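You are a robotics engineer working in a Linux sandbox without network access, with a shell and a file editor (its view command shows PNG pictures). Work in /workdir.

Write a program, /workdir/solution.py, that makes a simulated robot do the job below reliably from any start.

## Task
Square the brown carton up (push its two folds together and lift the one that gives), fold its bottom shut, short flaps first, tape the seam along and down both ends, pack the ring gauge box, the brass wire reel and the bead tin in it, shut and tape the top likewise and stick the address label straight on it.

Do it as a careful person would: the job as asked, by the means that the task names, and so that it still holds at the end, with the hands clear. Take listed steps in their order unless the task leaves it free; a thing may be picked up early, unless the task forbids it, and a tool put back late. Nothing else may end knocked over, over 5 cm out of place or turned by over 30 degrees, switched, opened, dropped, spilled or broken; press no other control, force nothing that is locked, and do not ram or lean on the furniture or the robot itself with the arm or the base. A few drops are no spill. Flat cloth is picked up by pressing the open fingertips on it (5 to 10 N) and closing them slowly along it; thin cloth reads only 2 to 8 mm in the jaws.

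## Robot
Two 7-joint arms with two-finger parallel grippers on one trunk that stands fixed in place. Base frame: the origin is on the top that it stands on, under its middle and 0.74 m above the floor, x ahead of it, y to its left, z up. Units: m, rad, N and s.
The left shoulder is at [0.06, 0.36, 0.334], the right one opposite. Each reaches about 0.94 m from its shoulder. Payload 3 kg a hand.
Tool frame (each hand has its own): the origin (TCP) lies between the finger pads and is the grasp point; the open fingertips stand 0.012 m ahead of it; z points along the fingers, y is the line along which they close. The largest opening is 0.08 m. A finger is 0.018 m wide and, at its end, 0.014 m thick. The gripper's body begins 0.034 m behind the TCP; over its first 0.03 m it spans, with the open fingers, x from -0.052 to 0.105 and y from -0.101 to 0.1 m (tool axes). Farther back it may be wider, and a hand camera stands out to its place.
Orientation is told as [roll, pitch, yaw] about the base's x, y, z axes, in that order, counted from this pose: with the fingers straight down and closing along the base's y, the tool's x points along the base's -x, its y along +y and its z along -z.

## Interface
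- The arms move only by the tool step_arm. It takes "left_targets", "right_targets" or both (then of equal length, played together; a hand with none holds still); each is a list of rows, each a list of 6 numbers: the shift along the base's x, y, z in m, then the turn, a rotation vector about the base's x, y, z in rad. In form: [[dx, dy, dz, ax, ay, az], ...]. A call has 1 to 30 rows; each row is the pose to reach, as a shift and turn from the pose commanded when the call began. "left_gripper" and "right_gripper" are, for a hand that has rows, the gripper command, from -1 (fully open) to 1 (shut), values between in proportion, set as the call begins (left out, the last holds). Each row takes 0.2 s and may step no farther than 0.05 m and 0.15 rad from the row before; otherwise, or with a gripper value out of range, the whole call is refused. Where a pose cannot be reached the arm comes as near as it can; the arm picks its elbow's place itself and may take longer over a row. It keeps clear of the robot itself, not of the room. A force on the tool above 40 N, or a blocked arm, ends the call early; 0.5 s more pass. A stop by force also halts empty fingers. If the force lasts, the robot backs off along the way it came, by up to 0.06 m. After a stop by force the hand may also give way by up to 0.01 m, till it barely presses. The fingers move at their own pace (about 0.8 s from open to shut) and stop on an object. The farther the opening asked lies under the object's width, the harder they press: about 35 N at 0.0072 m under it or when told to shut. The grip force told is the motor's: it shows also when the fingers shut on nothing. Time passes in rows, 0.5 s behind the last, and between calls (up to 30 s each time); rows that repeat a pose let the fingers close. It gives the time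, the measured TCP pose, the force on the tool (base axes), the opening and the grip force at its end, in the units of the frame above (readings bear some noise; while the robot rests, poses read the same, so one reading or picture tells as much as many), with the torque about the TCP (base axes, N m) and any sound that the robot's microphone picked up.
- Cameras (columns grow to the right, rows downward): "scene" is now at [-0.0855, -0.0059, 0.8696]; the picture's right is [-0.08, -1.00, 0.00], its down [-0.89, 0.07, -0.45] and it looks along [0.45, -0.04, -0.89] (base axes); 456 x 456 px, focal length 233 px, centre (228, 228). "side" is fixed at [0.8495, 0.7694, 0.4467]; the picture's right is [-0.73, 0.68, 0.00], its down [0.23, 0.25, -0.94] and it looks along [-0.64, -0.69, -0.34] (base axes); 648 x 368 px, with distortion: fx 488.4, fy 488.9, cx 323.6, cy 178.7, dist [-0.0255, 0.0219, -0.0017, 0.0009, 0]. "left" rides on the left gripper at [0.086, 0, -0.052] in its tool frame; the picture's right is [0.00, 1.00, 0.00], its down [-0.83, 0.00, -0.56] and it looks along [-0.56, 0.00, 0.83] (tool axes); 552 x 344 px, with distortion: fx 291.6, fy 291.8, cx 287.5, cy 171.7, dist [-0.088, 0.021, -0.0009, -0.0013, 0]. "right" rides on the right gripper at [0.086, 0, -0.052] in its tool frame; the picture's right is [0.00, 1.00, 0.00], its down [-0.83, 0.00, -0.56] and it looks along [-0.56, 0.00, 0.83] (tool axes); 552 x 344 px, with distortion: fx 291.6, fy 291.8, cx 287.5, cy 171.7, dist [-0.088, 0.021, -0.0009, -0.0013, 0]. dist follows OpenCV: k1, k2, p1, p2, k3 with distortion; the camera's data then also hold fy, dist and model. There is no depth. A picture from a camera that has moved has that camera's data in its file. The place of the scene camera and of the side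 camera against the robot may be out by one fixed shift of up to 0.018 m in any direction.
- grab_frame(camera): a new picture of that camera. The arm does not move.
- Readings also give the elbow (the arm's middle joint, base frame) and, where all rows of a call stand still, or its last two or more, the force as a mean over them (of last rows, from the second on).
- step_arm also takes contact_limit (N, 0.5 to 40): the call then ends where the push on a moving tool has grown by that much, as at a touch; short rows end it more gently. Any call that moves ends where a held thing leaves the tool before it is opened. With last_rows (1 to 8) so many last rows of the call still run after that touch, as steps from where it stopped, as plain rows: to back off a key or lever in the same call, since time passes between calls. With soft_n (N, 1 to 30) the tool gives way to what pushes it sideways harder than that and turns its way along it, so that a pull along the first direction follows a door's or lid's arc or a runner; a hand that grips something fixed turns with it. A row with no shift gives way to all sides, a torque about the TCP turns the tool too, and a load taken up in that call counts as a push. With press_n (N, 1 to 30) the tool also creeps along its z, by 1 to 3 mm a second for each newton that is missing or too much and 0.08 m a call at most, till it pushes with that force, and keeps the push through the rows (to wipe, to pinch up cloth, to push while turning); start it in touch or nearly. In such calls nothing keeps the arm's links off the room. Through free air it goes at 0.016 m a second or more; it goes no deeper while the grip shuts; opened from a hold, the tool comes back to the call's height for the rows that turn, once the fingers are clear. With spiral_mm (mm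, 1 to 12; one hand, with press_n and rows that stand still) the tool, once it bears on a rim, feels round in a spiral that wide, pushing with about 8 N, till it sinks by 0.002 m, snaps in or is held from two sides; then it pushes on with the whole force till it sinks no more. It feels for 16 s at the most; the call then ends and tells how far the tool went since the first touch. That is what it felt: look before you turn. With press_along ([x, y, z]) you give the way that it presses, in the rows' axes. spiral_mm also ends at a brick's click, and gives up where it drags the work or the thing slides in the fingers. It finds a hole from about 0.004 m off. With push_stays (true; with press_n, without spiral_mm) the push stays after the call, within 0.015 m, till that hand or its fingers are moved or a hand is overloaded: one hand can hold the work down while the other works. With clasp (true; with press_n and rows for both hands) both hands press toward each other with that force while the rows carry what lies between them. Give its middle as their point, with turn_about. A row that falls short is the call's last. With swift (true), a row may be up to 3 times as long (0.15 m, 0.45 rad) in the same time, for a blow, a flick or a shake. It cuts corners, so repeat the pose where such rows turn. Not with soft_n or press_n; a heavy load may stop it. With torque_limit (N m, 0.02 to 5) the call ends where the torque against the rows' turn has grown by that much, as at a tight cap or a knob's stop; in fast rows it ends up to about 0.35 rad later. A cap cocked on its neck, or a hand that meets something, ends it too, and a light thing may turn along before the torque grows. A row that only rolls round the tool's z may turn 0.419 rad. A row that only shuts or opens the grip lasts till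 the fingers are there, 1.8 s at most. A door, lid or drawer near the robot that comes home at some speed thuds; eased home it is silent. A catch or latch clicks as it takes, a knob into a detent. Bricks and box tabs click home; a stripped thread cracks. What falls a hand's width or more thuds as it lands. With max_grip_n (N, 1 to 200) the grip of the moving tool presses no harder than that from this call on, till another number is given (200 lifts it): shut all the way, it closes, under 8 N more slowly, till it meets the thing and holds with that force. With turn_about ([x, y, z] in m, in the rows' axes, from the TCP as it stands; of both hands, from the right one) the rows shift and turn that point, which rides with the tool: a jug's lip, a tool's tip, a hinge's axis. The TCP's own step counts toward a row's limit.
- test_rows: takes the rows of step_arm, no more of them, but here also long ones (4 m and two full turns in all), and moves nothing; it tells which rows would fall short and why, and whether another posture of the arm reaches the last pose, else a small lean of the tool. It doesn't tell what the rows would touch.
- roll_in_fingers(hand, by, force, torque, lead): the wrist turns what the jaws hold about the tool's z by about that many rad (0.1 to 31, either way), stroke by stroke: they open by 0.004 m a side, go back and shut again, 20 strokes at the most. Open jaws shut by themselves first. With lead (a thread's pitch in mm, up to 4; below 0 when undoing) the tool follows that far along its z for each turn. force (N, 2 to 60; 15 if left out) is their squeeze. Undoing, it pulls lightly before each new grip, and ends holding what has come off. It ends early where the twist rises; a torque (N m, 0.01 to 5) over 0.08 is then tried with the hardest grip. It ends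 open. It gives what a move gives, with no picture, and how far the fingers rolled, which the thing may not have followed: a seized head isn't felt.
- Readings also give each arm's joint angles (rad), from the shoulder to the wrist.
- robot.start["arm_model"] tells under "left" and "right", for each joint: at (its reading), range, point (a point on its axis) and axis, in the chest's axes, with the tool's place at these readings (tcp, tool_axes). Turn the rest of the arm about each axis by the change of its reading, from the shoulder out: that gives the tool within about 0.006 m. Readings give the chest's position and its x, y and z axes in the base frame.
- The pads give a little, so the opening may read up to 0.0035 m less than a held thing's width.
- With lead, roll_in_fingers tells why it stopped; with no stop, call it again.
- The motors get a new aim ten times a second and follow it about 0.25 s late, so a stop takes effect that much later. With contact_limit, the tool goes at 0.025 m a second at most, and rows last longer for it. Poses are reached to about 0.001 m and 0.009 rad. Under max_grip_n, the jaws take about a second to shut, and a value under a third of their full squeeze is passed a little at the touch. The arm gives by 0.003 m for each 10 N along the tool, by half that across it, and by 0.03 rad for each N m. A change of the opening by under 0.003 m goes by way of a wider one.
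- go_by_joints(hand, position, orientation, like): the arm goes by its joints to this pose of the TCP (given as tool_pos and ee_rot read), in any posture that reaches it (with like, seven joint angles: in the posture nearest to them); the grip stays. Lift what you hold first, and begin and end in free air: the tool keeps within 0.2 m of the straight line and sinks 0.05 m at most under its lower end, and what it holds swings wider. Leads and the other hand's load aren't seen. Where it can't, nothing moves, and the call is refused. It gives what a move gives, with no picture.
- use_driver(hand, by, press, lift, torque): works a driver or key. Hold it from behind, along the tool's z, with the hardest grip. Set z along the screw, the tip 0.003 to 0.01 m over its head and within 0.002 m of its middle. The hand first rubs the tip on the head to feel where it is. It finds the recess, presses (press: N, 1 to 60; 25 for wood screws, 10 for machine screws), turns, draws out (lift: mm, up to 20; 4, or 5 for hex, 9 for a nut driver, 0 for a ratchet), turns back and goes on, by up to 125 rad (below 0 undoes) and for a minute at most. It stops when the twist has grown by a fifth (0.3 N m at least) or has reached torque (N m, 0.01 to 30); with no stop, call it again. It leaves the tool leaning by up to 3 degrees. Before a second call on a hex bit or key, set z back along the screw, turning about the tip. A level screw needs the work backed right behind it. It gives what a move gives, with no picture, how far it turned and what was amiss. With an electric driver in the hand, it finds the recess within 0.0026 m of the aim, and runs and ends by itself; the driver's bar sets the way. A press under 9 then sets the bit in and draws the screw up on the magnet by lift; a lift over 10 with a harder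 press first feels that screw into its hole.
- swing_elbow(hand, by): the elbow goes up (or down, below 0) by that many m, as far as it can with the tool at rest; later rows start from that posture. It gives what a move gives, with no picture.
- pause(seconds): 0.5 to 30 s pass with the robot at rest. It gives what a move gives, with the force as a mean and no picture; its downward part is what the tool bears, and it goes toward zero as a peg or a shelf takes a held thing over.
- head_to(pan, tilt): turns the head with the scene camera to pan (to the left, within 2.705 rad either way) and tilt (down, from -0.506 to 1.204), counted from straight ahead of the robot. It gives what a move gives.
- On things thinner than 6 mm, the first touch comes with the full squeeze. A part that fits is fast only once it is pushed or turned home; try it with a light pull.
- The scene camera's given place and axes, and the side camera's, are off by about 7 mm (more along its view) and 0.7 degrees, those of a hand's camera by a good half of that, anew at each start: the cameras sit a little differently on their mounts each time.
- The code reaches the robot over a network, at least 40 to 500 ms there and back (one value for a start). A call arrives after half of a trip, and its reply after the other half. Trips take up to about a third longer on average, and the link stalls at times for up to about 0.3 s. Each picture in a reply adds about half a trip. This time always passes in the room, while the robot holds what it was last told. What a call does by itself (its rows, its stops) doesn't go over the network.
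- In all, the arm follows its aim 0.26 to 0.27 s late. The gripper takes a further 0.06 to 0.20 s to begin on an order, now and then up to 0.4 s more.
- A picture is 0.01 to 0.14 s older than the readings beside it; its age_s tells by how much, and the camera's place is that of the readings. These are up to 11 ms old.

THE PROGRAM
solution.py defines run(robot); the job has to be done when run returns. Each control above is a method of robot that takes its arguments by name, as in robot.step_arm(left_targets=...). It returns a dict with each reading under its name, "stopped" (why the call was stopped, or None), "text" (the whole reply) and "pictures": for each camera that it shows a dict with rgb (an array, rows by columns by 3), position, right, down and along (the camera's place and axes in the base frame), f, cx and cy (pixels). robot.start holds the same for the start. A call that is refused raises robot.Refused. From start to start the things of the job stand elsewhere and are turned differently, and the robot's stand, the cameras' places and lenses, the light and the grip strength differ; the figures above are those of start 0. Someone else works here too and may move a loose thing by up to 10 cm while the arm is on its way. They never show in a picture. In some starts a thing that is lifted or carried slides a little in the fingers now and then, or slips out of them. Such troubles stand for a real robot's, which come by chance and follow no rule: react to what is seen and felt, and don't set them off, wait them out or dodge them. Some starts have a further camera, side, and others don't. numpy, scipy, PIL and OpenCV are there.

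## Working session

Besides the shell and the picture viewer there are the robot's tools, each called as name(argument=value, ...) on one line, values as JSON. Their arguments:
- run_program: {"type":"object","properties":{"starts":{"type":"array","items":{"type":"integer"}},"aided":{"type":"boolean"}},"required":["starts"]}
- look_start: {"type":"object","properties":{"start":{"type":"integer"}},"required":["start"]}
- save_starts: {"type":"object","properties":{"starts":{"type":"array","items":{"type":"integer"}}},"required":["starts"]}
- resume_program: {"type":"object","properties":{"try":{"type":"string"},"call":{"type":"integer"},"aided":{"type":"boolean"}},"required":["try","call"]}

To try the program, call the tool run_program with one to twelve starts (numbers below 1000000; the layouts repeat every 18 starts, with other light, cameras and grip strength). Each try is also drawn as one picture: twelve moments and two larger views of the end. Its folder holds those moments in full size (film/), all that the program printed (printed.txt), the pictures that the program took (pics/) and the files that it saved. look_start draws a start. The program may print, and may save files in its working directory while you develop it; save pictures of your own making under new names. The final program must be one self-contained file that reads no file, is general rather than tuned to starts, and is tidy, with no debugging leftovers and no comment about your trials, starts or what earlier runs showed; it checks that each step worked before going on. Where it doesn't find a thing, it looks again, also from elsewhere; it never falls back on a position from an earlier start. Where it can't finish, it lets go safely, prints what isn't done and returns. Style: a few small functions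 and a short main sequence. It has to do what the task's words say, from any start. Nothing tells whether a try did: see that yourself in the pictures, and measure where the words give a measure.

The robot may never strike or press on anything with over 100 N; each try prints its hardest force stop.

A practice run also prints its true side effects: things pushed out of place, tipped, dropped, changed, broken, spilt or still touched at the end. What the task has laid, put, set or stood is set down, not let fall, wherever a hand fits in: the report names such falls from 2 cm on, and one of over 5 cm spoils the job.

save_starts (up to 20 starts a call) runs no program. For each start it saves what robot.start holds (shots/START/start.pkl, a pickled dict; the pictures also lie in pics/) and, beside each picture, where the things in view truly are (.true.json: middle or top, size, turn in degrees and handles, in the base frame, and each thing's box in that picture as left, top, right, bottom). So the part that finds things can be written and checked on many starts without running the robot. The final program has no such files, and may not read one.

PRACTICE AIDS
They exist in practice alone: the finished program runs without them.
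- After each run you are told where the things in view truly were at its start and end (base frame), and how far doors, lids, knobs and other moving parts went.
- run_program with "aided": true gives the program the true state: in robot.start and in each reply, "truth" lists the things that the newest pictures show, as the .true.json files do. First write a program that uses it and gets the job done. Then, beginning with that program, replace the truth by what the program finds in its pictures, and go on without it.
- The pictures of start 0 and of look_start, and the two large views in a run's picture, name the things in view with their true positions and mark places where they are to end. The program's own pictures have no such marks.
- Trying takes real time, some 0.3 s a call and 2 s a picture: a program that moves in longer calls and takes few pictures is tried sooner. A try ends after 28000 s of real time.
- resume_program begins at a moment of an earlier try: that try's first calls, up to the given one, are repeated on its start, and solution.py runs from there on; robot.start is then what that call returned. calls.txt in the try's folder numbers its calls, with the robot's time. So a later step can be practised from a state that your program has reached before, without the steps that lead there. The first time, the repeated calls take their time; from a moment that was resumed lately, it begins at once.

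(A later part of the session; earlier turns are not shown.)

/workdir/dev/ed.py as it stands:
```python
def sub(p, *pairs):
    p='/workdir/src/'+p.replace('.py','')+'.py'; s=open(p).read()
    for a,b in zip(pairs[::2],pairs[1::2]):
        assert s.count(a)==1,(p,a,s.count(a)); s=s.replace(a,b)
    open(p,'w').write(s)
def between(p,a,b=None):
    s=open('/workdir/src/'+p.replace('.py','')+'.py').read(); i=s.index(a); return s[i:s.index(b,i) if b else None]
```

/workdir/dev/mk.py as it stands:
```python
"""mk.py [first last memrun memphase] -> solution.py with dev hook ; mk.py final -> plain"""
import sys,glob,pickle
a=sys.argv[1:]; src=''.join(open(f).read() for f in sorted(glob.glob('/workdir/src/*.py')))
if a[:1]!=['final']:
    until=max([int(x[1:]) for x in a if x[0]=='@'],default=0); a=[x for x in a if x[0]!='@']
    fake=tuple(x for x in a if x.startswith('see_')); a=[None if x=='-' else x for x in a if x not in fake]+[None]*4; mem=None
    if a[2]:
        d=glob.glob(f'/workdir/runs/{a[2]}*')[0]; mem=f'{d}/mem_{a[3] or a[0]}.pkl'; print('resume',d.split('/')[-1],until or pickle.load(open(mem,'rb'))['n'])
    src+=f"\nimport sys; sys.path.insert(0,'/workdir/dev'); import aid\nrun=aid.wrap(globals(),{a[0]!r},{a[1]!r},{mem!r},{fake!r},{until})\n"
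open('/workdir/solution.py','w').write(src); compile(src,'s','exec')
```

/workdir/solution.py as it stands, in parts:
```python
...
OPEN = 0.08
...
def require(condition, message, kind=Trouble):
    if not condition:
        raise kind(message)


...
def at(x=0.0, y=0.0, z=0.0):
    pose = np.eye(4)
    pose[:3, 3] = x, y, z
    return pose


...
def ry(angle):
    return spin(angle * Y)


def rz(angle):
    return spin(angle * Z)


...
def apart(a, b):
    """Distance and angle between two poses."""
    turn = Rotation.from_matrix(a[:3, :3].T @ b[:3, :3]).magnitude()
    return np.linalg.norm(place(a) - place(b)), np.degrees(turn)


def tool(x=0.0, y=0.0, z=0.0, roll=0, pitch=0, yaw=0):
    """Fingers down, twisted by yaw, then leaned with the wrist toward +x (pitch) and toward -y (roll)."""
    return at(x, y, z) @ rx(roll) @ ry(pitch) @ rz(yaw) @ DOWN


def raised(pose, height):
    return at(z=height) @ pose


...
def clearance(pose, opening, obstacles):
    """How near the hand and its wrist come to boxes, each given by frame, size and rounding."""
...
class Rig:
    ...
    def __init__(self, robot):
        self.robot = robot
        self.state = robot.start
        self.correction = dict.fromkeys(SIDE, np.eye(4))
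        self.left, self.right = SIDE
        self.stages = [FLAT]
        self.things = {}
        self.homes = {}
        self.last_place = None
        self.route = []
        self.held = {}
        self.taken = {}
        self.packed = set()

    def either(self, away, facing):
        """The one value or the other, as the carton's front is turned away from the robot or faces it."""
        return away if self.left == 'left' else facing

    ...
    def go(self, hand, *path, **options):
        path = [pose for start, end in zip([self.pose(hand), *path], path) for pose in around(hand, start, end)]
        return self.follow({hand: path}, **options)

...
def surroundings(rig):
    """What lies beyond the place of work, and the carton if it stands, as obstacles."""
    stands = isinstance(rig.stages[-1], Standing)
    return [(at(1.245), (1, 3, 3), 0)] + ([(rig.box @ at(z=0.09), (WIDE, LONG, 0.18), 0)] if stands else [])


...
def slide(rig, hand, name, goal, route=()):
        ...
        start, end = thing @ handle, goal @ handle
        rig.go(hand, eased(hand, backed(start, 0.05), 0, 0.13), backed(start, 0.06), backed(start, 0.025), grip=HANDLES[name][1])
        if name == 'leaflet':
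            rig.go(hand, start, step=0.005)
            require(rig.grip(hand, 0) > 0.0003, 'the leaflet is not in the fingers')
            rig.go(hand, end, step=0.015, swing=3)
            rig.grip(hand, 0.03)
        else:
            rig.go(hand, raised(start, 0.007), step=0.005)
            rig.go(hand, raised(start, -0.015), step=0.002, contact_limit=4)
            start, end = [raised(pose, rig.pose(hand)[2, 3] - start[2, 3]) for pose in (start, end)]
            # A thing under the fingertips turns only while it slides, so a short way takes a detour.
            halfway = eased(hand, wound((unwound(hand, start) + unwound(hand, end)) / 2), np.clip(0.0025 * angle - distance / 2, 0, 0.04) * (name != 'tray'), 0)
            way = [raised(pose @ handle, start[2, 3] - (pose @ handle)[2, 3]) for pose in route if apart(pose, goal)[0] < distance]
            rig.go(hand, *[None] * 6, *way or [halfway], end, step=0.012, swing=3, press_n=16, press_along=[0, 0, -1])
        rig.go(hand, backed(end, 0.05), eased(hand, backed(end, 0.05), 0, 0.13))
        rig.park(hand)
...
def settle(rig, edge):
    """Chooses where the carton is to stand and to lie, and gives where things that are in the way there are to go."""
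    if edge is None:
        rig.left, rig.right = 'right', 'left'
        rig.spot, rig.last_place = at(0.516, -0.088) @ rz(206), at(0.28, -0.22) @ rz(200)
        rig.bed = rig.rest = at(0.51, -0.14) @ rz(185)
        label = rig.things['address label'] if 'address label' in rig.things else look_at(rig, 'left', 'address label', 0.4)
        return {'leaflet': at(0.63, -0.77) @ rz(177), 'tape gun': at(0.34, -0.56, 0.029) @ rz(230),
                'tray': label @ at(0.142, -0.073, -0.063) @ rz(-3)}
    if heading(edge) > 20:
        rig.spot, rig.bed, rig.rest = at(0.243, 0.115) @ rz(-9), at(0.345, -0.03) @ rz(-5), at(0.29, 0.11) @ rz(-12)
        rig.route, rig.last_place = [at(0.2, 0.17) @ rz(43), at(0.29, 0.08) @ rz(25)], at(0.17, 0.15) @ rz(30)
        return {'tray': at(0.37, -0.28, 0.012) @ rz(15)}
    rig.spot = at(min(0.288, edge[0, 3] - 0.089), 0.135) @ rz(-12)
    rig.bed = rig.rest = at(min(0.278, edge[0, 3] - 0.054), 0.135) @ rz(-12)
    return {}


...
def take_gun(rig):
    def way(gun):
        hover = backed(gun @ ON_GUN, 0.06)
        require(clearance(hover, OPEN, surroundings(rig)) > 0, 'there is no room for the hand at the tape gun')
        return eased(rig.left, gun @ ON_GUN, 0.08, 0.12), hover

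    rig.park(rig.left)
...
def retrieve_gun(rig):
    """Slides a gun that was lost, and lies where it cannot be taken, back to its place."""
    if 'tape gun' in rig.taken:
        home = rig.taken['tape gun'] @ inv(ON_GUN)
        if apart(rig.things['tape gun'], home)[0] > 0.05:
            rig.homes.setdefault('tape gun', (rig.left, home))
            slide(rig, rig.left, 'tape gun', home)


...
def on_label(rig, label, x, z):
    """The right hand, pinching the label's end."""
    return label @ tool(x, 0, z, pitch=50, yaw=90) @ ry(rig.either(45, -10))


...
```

View /workdir/runs/066_start170/film.png

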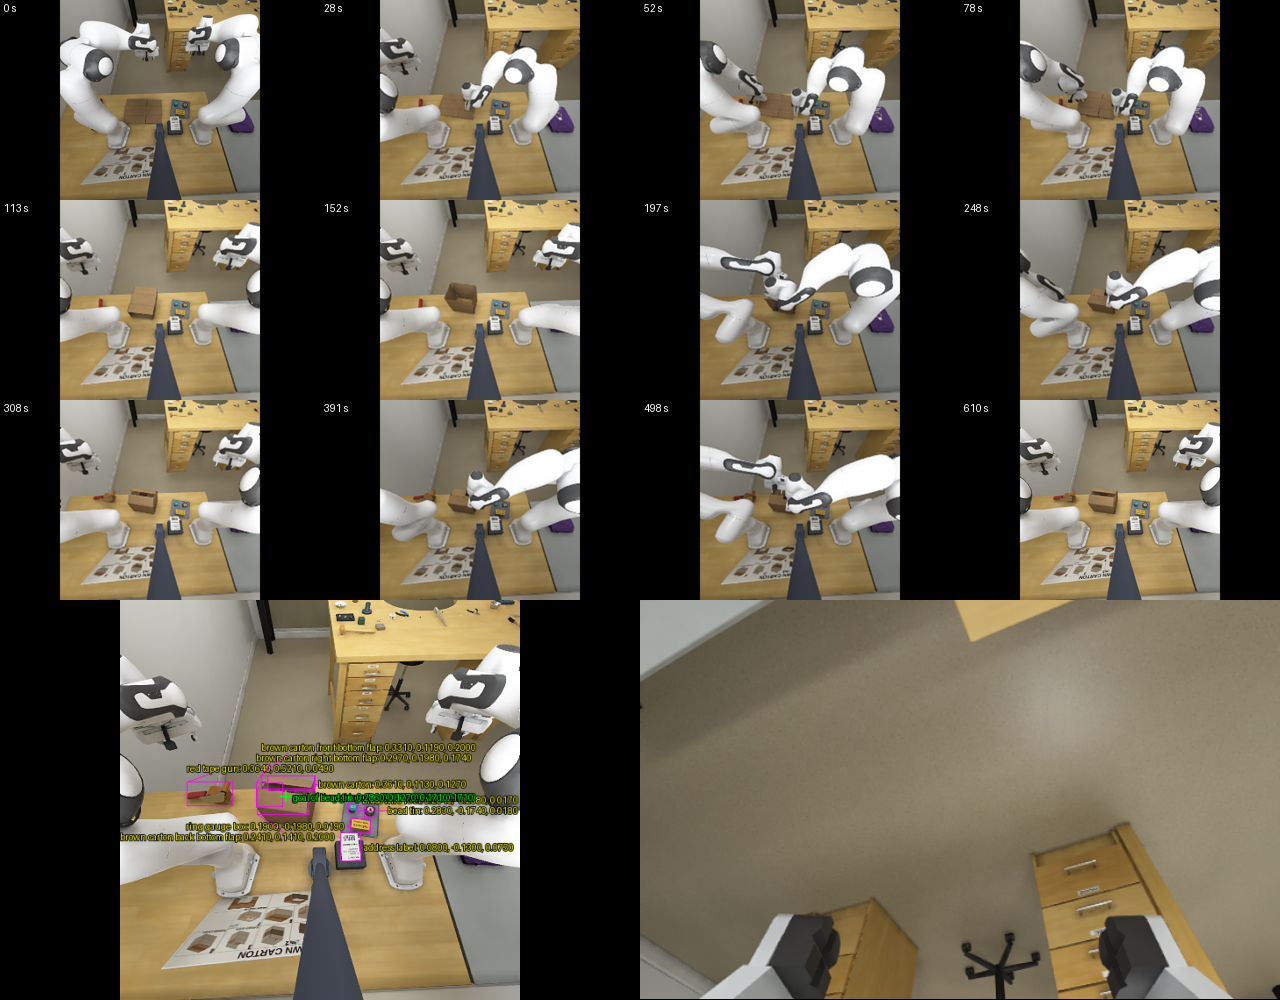

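View /workdir/runs/066_start167/film.png

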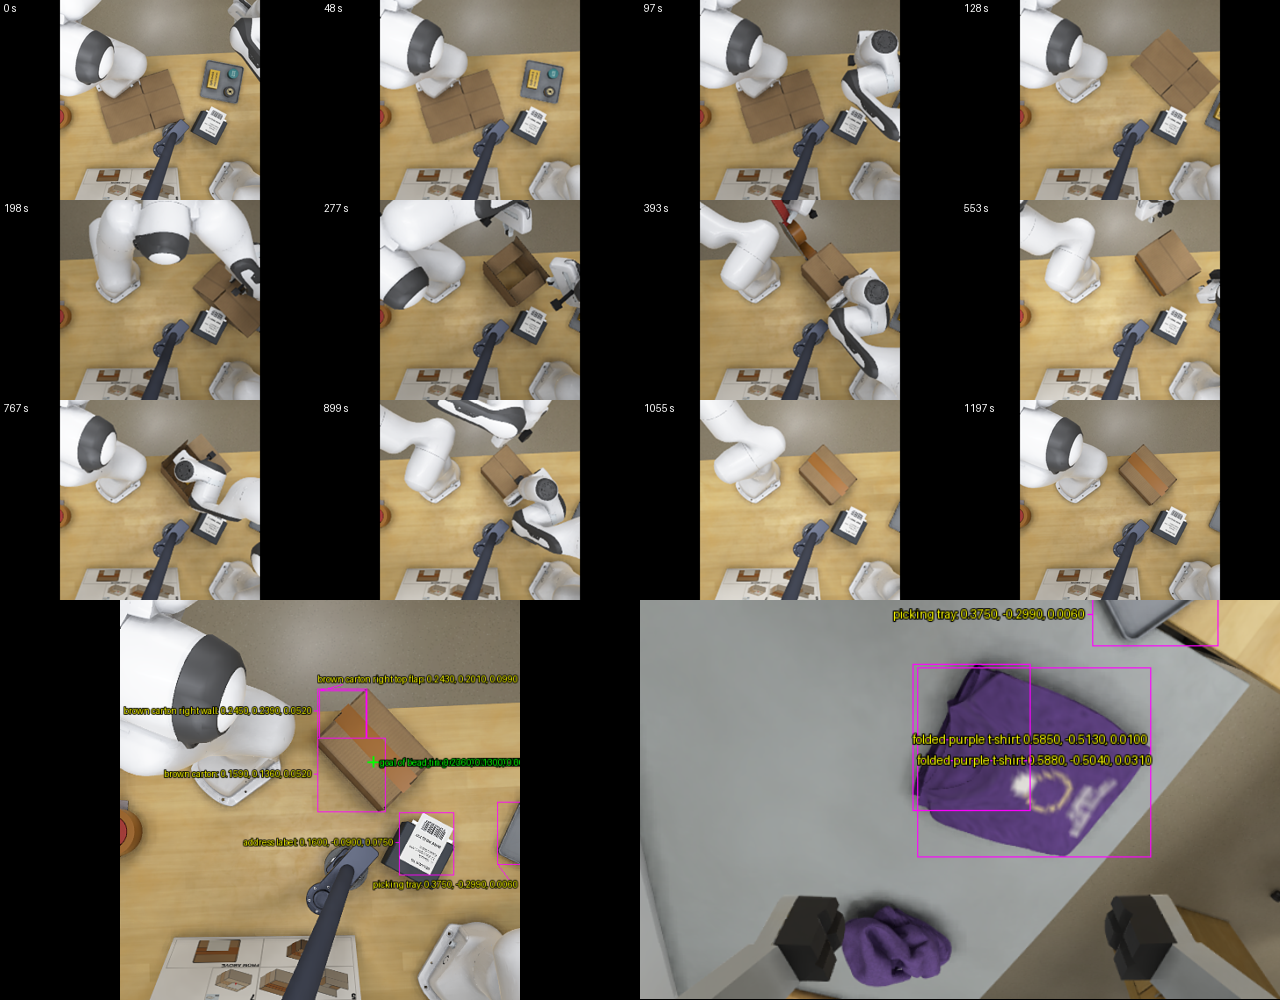

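```bash
cd /workdir; sed -n '/^def close_in/,/^def /p;/^def stays/,/^def /p' src/25_things.py; sed -n '/^def tape_seam/,$p' src/40_shut.py; sed -n 1,3p runs/066_start170/calls.txt | cut -c1-220; awk 'NR>=84 && NR<=150' runs/066_start170/calls.txt | cut -c1-110; tail -28 runs/066_start167/calls.txt | cut -c1-130; ls runs/066_start170/pics | sed -n 20,60p | tr '\n' ' '; ls runs/066_start167/pics | tail -12 | tr '\n' ' '
```

```text
def stays(rig, hand, name):
    """Whether a thing is still where it was seen, now that the hand is near; brings its place up to date."""
    before = rig.things[name]
    after, score = fit([rig.view(hand)], MODELS[name][0], before, (0.05, 0.05, 0, 25, 0), 6000)
    if score > 0.2 and np.linalg.norm(place((after - before) @ middle_of(name))) < 0.012:
        rig.things[name] = after
    return rig.things[name] is after


def close_in(rig, hand, name, distance, way, opening):
def close_in(rig, hand, name, distance, way, opening):
    """Looks at a thing and goes the way toward it, again if it has been moved meanwhile; gives its place."""
    for _ in range(4):
        path = way(look_at(rig, hand, name, distance))
        rig.go(hand, path[0], grip=opening, step=0.025)
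        require(rig.go(hand, *path[1:], contact_limit=10), f'the way to the {name} is not free')
        if stays(rig, hand, name):
            return rig.things[name]
        rig.go(hand, path[0])
    raise Trouble(f'the {name} is not where it seemed to be')


def recognise(rig, views, stages, reach=0.12):
def tape_seam(rig, box, rim):
    """Rolls the gun up the left end, along the seam and down the right end, and cuts the tape there."""
    top = rim + 0.002
    level = top + ROLLER

    def gun(y, z, lean):
        return box @ at(0, y, z) @ rx(lean) @ GUN_UPRIGHT @ ON_ROLLER

    def roller():
        return place(inv(box) @ rig.aim(rig.left) @ inv(ON_ROLLER))[1:]

    def roll(points, toward, force=8, **options):
        along = box[:3, :3] @ toward
        rig.go(rig.left, *[gun(*point) for point in points], step=0.005, swing=2.5, press_n=force, press_along=along.tolist(), **options)
        return roller()

    def line(start, end):
        return np.linspace(start, end, 12)

    rig.go(rig.left, gun(0.2, top + 0.02, -10), gun(0.175, top - 0.04, -42), gun(0.145, top - 0.058, -48))
    require(not rig.go(rig.left, gun(0.1, top - 0.058, -48), step=0.002, contact_limit=3), 'the roller does not meet the carton')
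    y, z = roller()
    near, far = y - ROLLER + 0.002, y - ROLLER - LONG - 2 * CARD
    roll([(y, z, -48)] * 12 + [(y, top - 0.002, -48)], -Y, 9)
    rig.go(rig.left, *[gun(near + 0.013 * cos(a), top + 0.015 * sin(a), min(a / 6 - 48, -36)) for a in range(10, 111, 20)], step=0.004)
    y, z = roll([(near - 0.005, level + 0.002, -36)] * 6, -Z)
    roll(line((y, z, -36), (0.045, z, -15)), -Z, push_stays=True)
    hold_back_flap(rig, box, top)
    y, z = roller()
    y, z = roll(line((y, z, -15), (-0.03, z, 20)), -Z)
    roll(line((y, z, 20), (far + 0.003, z, 62)), -Z)
    rig.go(rig.left, *[gun(far - 0.015 * sin(a), top + 0.013 * cos(a), 61 + a / 10) for a in range(10, 111, 20)], step=0.004)
    y, z = roller()
    y, z = roll([(y, z, 73)] * 15 + [(y, top - 0.064, 73)], Y, 9)
    roll([*line((y, z, 73), (y, z, 45)), *line((y, z, 45), (y - 0.016, z, 25))], Y, 6)
    rig.go(rig.left, gun(-0.16, z, 25), step=0.01)
    aside, above = rig.either((0.12, 0.05), (0.04, 0.09))
    lifted, away = [shifted(box, gun(y, top + above, lean), aside) for y, lean in ((-0.1, 10), (0.2, 0))]
    rig.go(rig.left, gun(-0.17, top + 0.05, 25), lifted)
    rig.posture(rig.left, lifted, 'gun lifted')
    rig.go(rig.left, away)
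    rig.go(rig.right, raised(rig.pose(rig.right), 0.04), box @ tool(0.05, -0.04, rim + 0.12), box @ tool(0.2, -0.25, rim + 0.15))


def hold_back_flap(rig, box, top):
    """Takes the right hand off the seam, out of the gun's way, and holds the carton down by its back flap."""
    hold = box @ touching((-0.066, -0.032, top + 0.005), Z, tool(pitch=rig.either(-26, -32)))
    rig.go(rig.right, shifted(box, rig.pose(rig.right), 0, -0.02, 0.04), box @ tool(-0.02, -0.1, top + 0.06), grip=OPEN)
    rig.posture(rig.right, box @ tool(-0.02, -0.1, top + 0.06), 'beside the gun')
    rig.go(rig.right, box @ tool(-0.06, -0.07, top + 0.055, pitch=-14), raised(hold, 0.025), hold)
    rig.press(rig.right, 20)


def tape_shows(rig, rim):
    """Whether tape, redder than the card beside it, shows down both ends and along the seam."""
    def redness(hand, across, stretch):
        points = [(x, y, z) for x in across for y, z in np.linspace(*stretch, 5)]
        return np.median(rig.views[hand].tones(rig.box, points)[:, :2].sum(axis=1))

    def shows(hand, *stretch):
        return redness(hand, (-0.01, 0, 0.01), stretch) - redness(hand, (-0.05, -0.04, 0.04, 0.05), stretch) > 0.13

    ends = {rig.left: LONG / 2 + CARD, rig.right: -LONG / 2 - CARD}
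    down = [shows(hand, (y, rim - depth), (y, rim - depth - 0.012)) for hand, y in ends.items() for depth in (0.012, 0.025)]
    along = [any(shows(hand, (y, rim), (y + 0.02, rim)) for hand in SIDE) for y in np.arange(-0.1, 0.09, 0.02)]
    return all(down + along)


def shut_and_tape(rig):
    retrieve_gun(rig)
    flaps = look_at_carton(rig)
    rim = flaps.rim
    if flaps.front <= 0:
        rig.stages.append(flaps._replace(short=62))
        fold_short_flaps(rig, rig.box, rim)
        flaps = look_at_carton(rig)
        require(flaps.short > 0, 'the short flaps are not folded in')
    rig.stages += [Standing(rim, 47, 0, 85), Standing(rim, 47, 47, 85)]
    fold_long_flaps(rig, rig.box, flaps)
    require(attempt(rig, fetch_gun, [rig.left]), 'the tape gun is not in the hand')
    rig.stages = [Standing(rim, 47, 47, 85), Standing(rim, 90, 90, 90, True)]
    tape_seam(rig, rig.box, rim)
    if not attempt(rig, return_gun, [rig.left]) and not attempt(rig, retrieve_gun):
        print('the tape gun is not back in its place')
    rig.park(*SIDE)
    require(look_at_carton(rig, roll=rig.either(40, 48)).taped and tape_shows(rig, rim), 'the tape does not cover the seam and both ends')


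1 2.4 s step_arm
2 2.5 s grab_frame
3 2.8 s grab_frame
84 206.0 s go_by_joints
85 208.2 s step_arm
86 214.8 s step_arm
87 216.8 s step_arm
88 219.1 s step_arm
89 223.1 s step_arm
90 223.2 s grab_frame
91 227.9 s step_arm
92 232.8 s go_by_joints
93 235.4 s step_arm
94 235.5 s grab_frame
95 238.1 s step_arm
96 242.3 s step_arm
97 242.4 s grab_frame
98 245.8 s step_arm
99 248.0 s step_arm
100 251.1 s step_arm
101 253.4 s go_by_joints
102 258.4 s step_arm
103 259.3 s go_by_joints
104 263.3 s step_arm
105 267.2 s step_arm
106 272.5 s step_arm
107 274.1 s step_arm
108 275.7 s step_arm
109 278.0 s step_arm
110 280.0 s step_arm
111 284.2 s step_arm
112 290.4 s step_arm
113 292.7 s step_arm
114 295.8 s go_by_joints
115 298.8 s step_arm
116 301.9 s step_arm
117 303.9 s step_arm
118 306.5 s step_arm
119 308.4 s step_arm
120 309.9 s go_by_joints
121 313.3 s step_arm
122 313.4 s grab_frame
123 313.6 s grab_frame
124 320.6 s step_arm
125 321.6 s step_arm
126 324.5 s go_by_joints
127 326.5 s go_by_joints
128 329.9 s step_arm
129 334.0 s step_arm
130 334.8 s step_arm
131 336.4 s step_arm
132 340.1 s step_arm
133 341.4 s go_by_joints
134 343.6 s step_arm
135 350.2 s step_arm
136 352.1 s step_arm
137 354.3 s step_arm
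138 358.3 s step_arm
139 358.4 s grab_frame
140 363.1 s step_arm
141 368.0 s go_by_joints
142 370.6 s step_arm
143 370.7 s grab_frame
144 374.3 s step_arm
145 374.4 s grab_frame
146 377.9 s step_arm
147 378.0 s grab_frame
148 385.5 s step_arm
149 385.6 s grab_frame
150 389.8 s step_arm
369 1115.7 s step_arm
370 1122.5 s step_arm
371 1123.6 s step_arm
372 1125.1 s step_arm
373 1126.2 s step_arm
374 1130.0 s step_arm
375 1130.3 s grab_frame
376 1137.6 s step_arm
377 1142.1 s step_arm
378 1143.9 s step_arm
379 1147.8 s step_arm
380 1149.7 s step_arm
381 1151.7 s step_arm
382 1158.6 s step_arm
383 1159.7 s step_arm
384 1161.2 s step_arm
385 1162.2 s step_arm
386 1166.1 s step_arm
387 1166.5 s grab_frame
388 1172.9 s step_arm
389 1177.7 s step_arm
390 1179.5 s step_arm
391 1183.4 s step_arm
392 1185.3 s step_arm
393 1187.3 s step_arm
394 1194.3 s step_arm
395 1195.4 s step_arm
396 1196.9 s step_arm
024_left.png 063_left.json 063_left.png 064_right.json 064_right.png 067_left.json 067_left.png 068_right.json 068_right.png 084_left.json 084_left.png 085_right.json 085_right.png 087_left.json 087_left.png 088_right.json 088_right.png 095_left.json 095_left.png 096_right.json 096_right.png 116_left.json 116_left.png 121_left.json 121_left.png 124_left.json 124_left.png 154_left.json 154_left.png 155_right.json 155_right.png 173_left.json 173_left.png 178_left.json 178_left.png 180_left.json 180_left.png 182_left.json 182_left.png 184_left.json 184_left.png 365_left.json 365_left.png 411_left.json 411_left.png 412_right.json 412_right.png 415_right.json 415_right.png 428_right.json 428_right.png 440_right.json 440_right.png 
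```

```bash
cd /workdir; python - <<'E'
import numpy as np, solution as S
from solution import at,rz,ry,tool
label=at(.16,-.09,.075)@rz(14); 
for nm,box in (('now',at(.236,.13)@rz(-5)),('+y3',at(.236,.16)@rz(-5)),('last',at(.17,.15)@rz(30)),('b',at(.21,.15)@rz(-5))):
  ob=[(box@at(z=.0525),(.158,.218,.105),0)]
  print(nm,[(a,[round(S.clearance(label@tool(x,0,z,pitch=50,yaw=90)@ry(a),.04,ob),3) for x,z in((.09,.014),(.049,.014),(.075,.06))]) for a in (45,30,15,0)])
p=label@tool(.09,0,.014,pitch=50,yaw=90)@ry(45); print(p.round(2), (p@at(.11,0,-.066))[:3,3], (p@at(0,0,-.2))[:3,3])
ob=[(at(.29,.146)@rz(-10)@at(z=.0525),(.158,.218,.105),0)]
print('std',[round(S.clearance(l@tool(.09,0,.014,pitch=50,yaw=90)@ry(45),.04,ob),3) for l in (at(.08,-.13,.075),at(.079,-.166,.075)@rz(18))])
E
python - <<'E'
from PIL import Image
import glob
f=['066_start170/pics/124_left.png','066_start170/pics/154_left.png','066_start170/pics/173_left.png','066_start170/pics/180_left.png']
im=Image.new('RGB',(1104,688))
for i,n in enumerate(f): im.paste(Image.open('/workdir/runs/'+n),(i%2*552,i//2*344))
im.save('/tmp/m.png')
E
```

```text
now [(45, [np.float64(-0.01), np.float64(-0.017), np.float64(0.003)]), (30, [np.float64(0.01), np.float64(0.002), np.float64(0.014)]), (15, [np.float64(0.021), np.float64(0.021), np.float64(0.03)]), (0, [np.float64(0.029), np.float64(0.041), np.float64(0.041)])]
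+y3 [(45, [np.float64(0.006), np.float64(0.006), np.float64(0.01)]), (30, [np.float64(0.024), np.float64(0.024), np.float64(0.033)]), (15, [np.float64(0.049), np.float64(0.046), np.float64(0.055)]), (0, [np.float64(0.057), np.float64(0.07), np.float64(0.071)])]
last [(45, [np.float64(0.013), np.float64(0.009), np.float64(0.053)]), (30, [np.float64(0.05), np.float64(0.042), np.float64(0.064)]), (15, [np.float64(0.065), np.float64(0.053), np.float64(0.078)]), (0, [np.float64(0.079), np.float64(0.067), np.float64(0.094)])]
b [(45, [np.float64(0.011), np.float64(0.006), np.float64(0.026)]), (30, [np.float64(0.037), np.float64(0.022), np.float64(0.043)]), (15, [np.float64(0.038), np.float64(0.042), np.float64(0.059)]), (0, [np.float64(0.046), np.float64(0.059), np.float64(0.07)])]
[[ 0.7  -0.62 -0.35  0.25]
 [-0.56 -0.16 -0.82 -0.07]
 [ 0.45  0.77 -0.45  0.09]
 [ 0.    0.    0.    1.  ]] [ 0.34735644 -0.07535196  0.16899543] [0.31823072 0.09520213 0.1799039 ]
std [np.float64(0.024), np.float64(0.02)]
```

View /tmp/m.png

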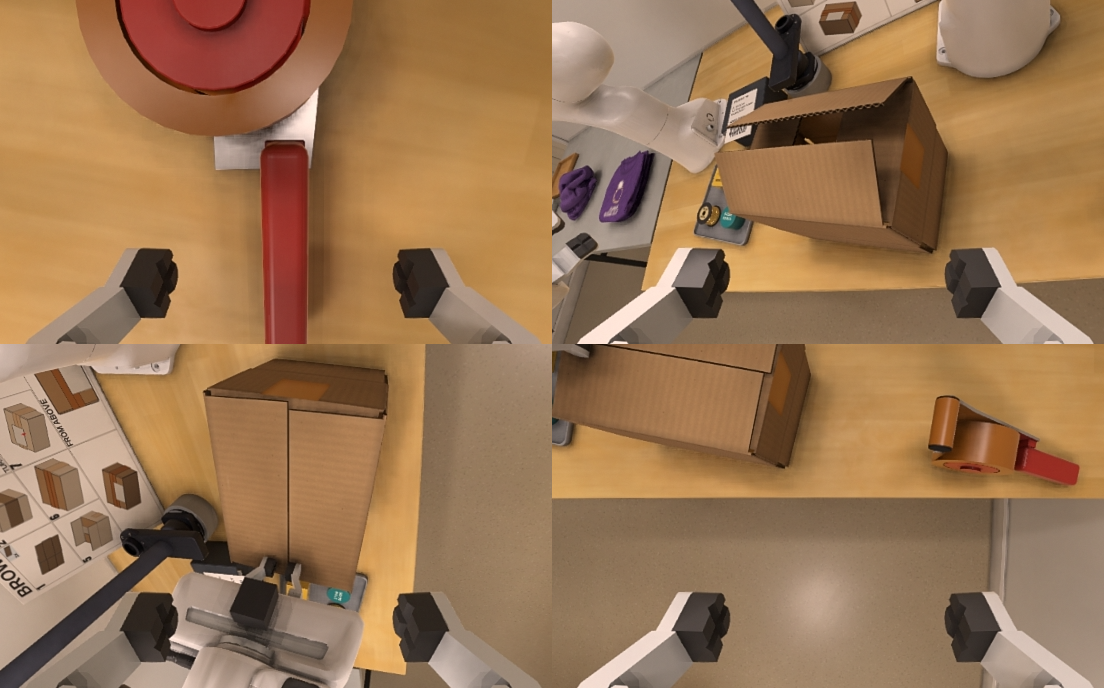

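```bash
cd /workdir/dev; python - <<'E'
from ed import *
sub('70_label', "@ ry(rig.either(45, -10))", "@ ry(rig.slant)")
sub('70_label', '''"""The right hand, pinching the label's end."""''', '''"""The right hand, pinching the label's end at the slant that the carton leaves room for."""''')
sub('10_core', "        self.route = []\n", "        self.route = []\n        self.slant = 45\n")
sub('27_room', "        rig.left, rig.right = 'right', 'left'\n", "        rig.left, rig.right, rig.slant = 'right', 'left', -10\n")
sub('27_room', "        return {'tray': at(0.37, -0.28, 0.012)", "        rig.slant = 18\n        return {'tray': at(0.37, -0.28, 0.012)")
sub('27_room', "rig.go(hand, raised(start, 0.007), step=0.005)", "rig.go(hand, raised(start, 0.007), step=0.005, contact_limit=8)")
sub('40_shut', """        require(clearance(hover, OPEN, surroundings(rig)) > 0, 'there is no room for the hand at the tape gun')
""", """        require(clearance(hover, OPEN, surroundings(rig)) > 0, 'there is no room for the hand at the tape gun')
        require(apart(hover, rig.taken.get('tape gun', hover))[1] < 60, 'the tape gun lies turned away')
""", """        if apart(rig.things['tape gun'], home)[0] > 0.05:
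""", """        distance, angle = apart(rig.things['tape gun'], home)
        if distance > 0.05 or angle > 30:
""")
E
for s in 18 25 10; do :; done
(timeout 60 python scen.py 5 stick,put | sed 's/\[.*\] //' | cut -c1-160 | tail -20 > /tmp/a) & (timeout 60 python scen.py 0,3 stick | sed 's/\[.*\] //' | cut -c1-160 | tail >/tmp/b) & wait; cat /tmp/a /tmp/b; cd ..; python dev/mk.py final; python - <<'E'
import solution as S
from solution import at,rz,ry,tool
label=at(.16,-.09,.075)@rz(14)
for tray in (at(.375,-.299)@rz(16),):
  for a in (18,25):
    P=[label@tool(x,0,z,pitch=50,yaw=90)@ry(a) for x,z in((.15,.11),(.09,.014),(.049,.014),(.075,.06),(.12,.14))]
    print(a,[round(S.clearance(p,.04,[(at(.236,.13)@rz(-5)@at(z=.0525),(.158,.218,.105),0)]),3) for p in P],[round(S.clearance(p,.04,[(at(z=-.5),(3,3,1),0)]),3) for p in P])
E
```

```text
5 total 0.8
0 total 0.6
3 park R pole=-0.003@take_label:take+5
3 total 1.7
18 [np.float64(0.074), np.float64(0.02), np.float64(0.017), np.float64(0.027), np.float64(0.069)] [np.float64(0.124), np.float64(0.028), np.float64(0.028), np.float64(0.074), np.float64(0.154)]
25 [np.float64(0.07), np.float64(0.016), np.float64(0.008), np.float64(0.019), np.float64(0.064)] [np.float64(0.121), np.float64(0.025), np.float64(0.025), np.float64(0.071), np.float64(0.151)]
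```

```bash
cd /workdir/dev; python - <<'E'
from ed import *
sub('27_room', "rig.slant = 18", "rig.slant = 12")
E
timeout 60 python scen.py 5 stick | sed 's/\[.*\] //' | cut -c1-160 | tail -5; cd ..; python dev/mk.py final; python -c "import solution"; cp -r src /tmp/src_067; cp solution.py /tmp/solution_067.py; diff /tmp/solution_066.py solution.py | grep '^>' | cut -c1-150
```

```text
5 total 0.7
>         self.slant = 45
>             rig.go(hand, raised(start, 0.007), step=0.005, contact_limit=8)
>         rig.left, rig.right, rig.slant = 'right', 'left', -10
>         rig.slant = 12
>         require(apart(hover, rig.taken.get('tape gun', hover))[1] < 60, 'the tape gun lies turned away')
>         distance, angle = apart(rig.things['tape gun'], home)
>         if distance > 0.05 or angle > 30:
>     """The right hand, pinching the label's end at the slant that the carton leaves room for."""
>     return label @ tool(x, 0, z, pitch=50, yaw=90) @ ry(rig.slant)
```

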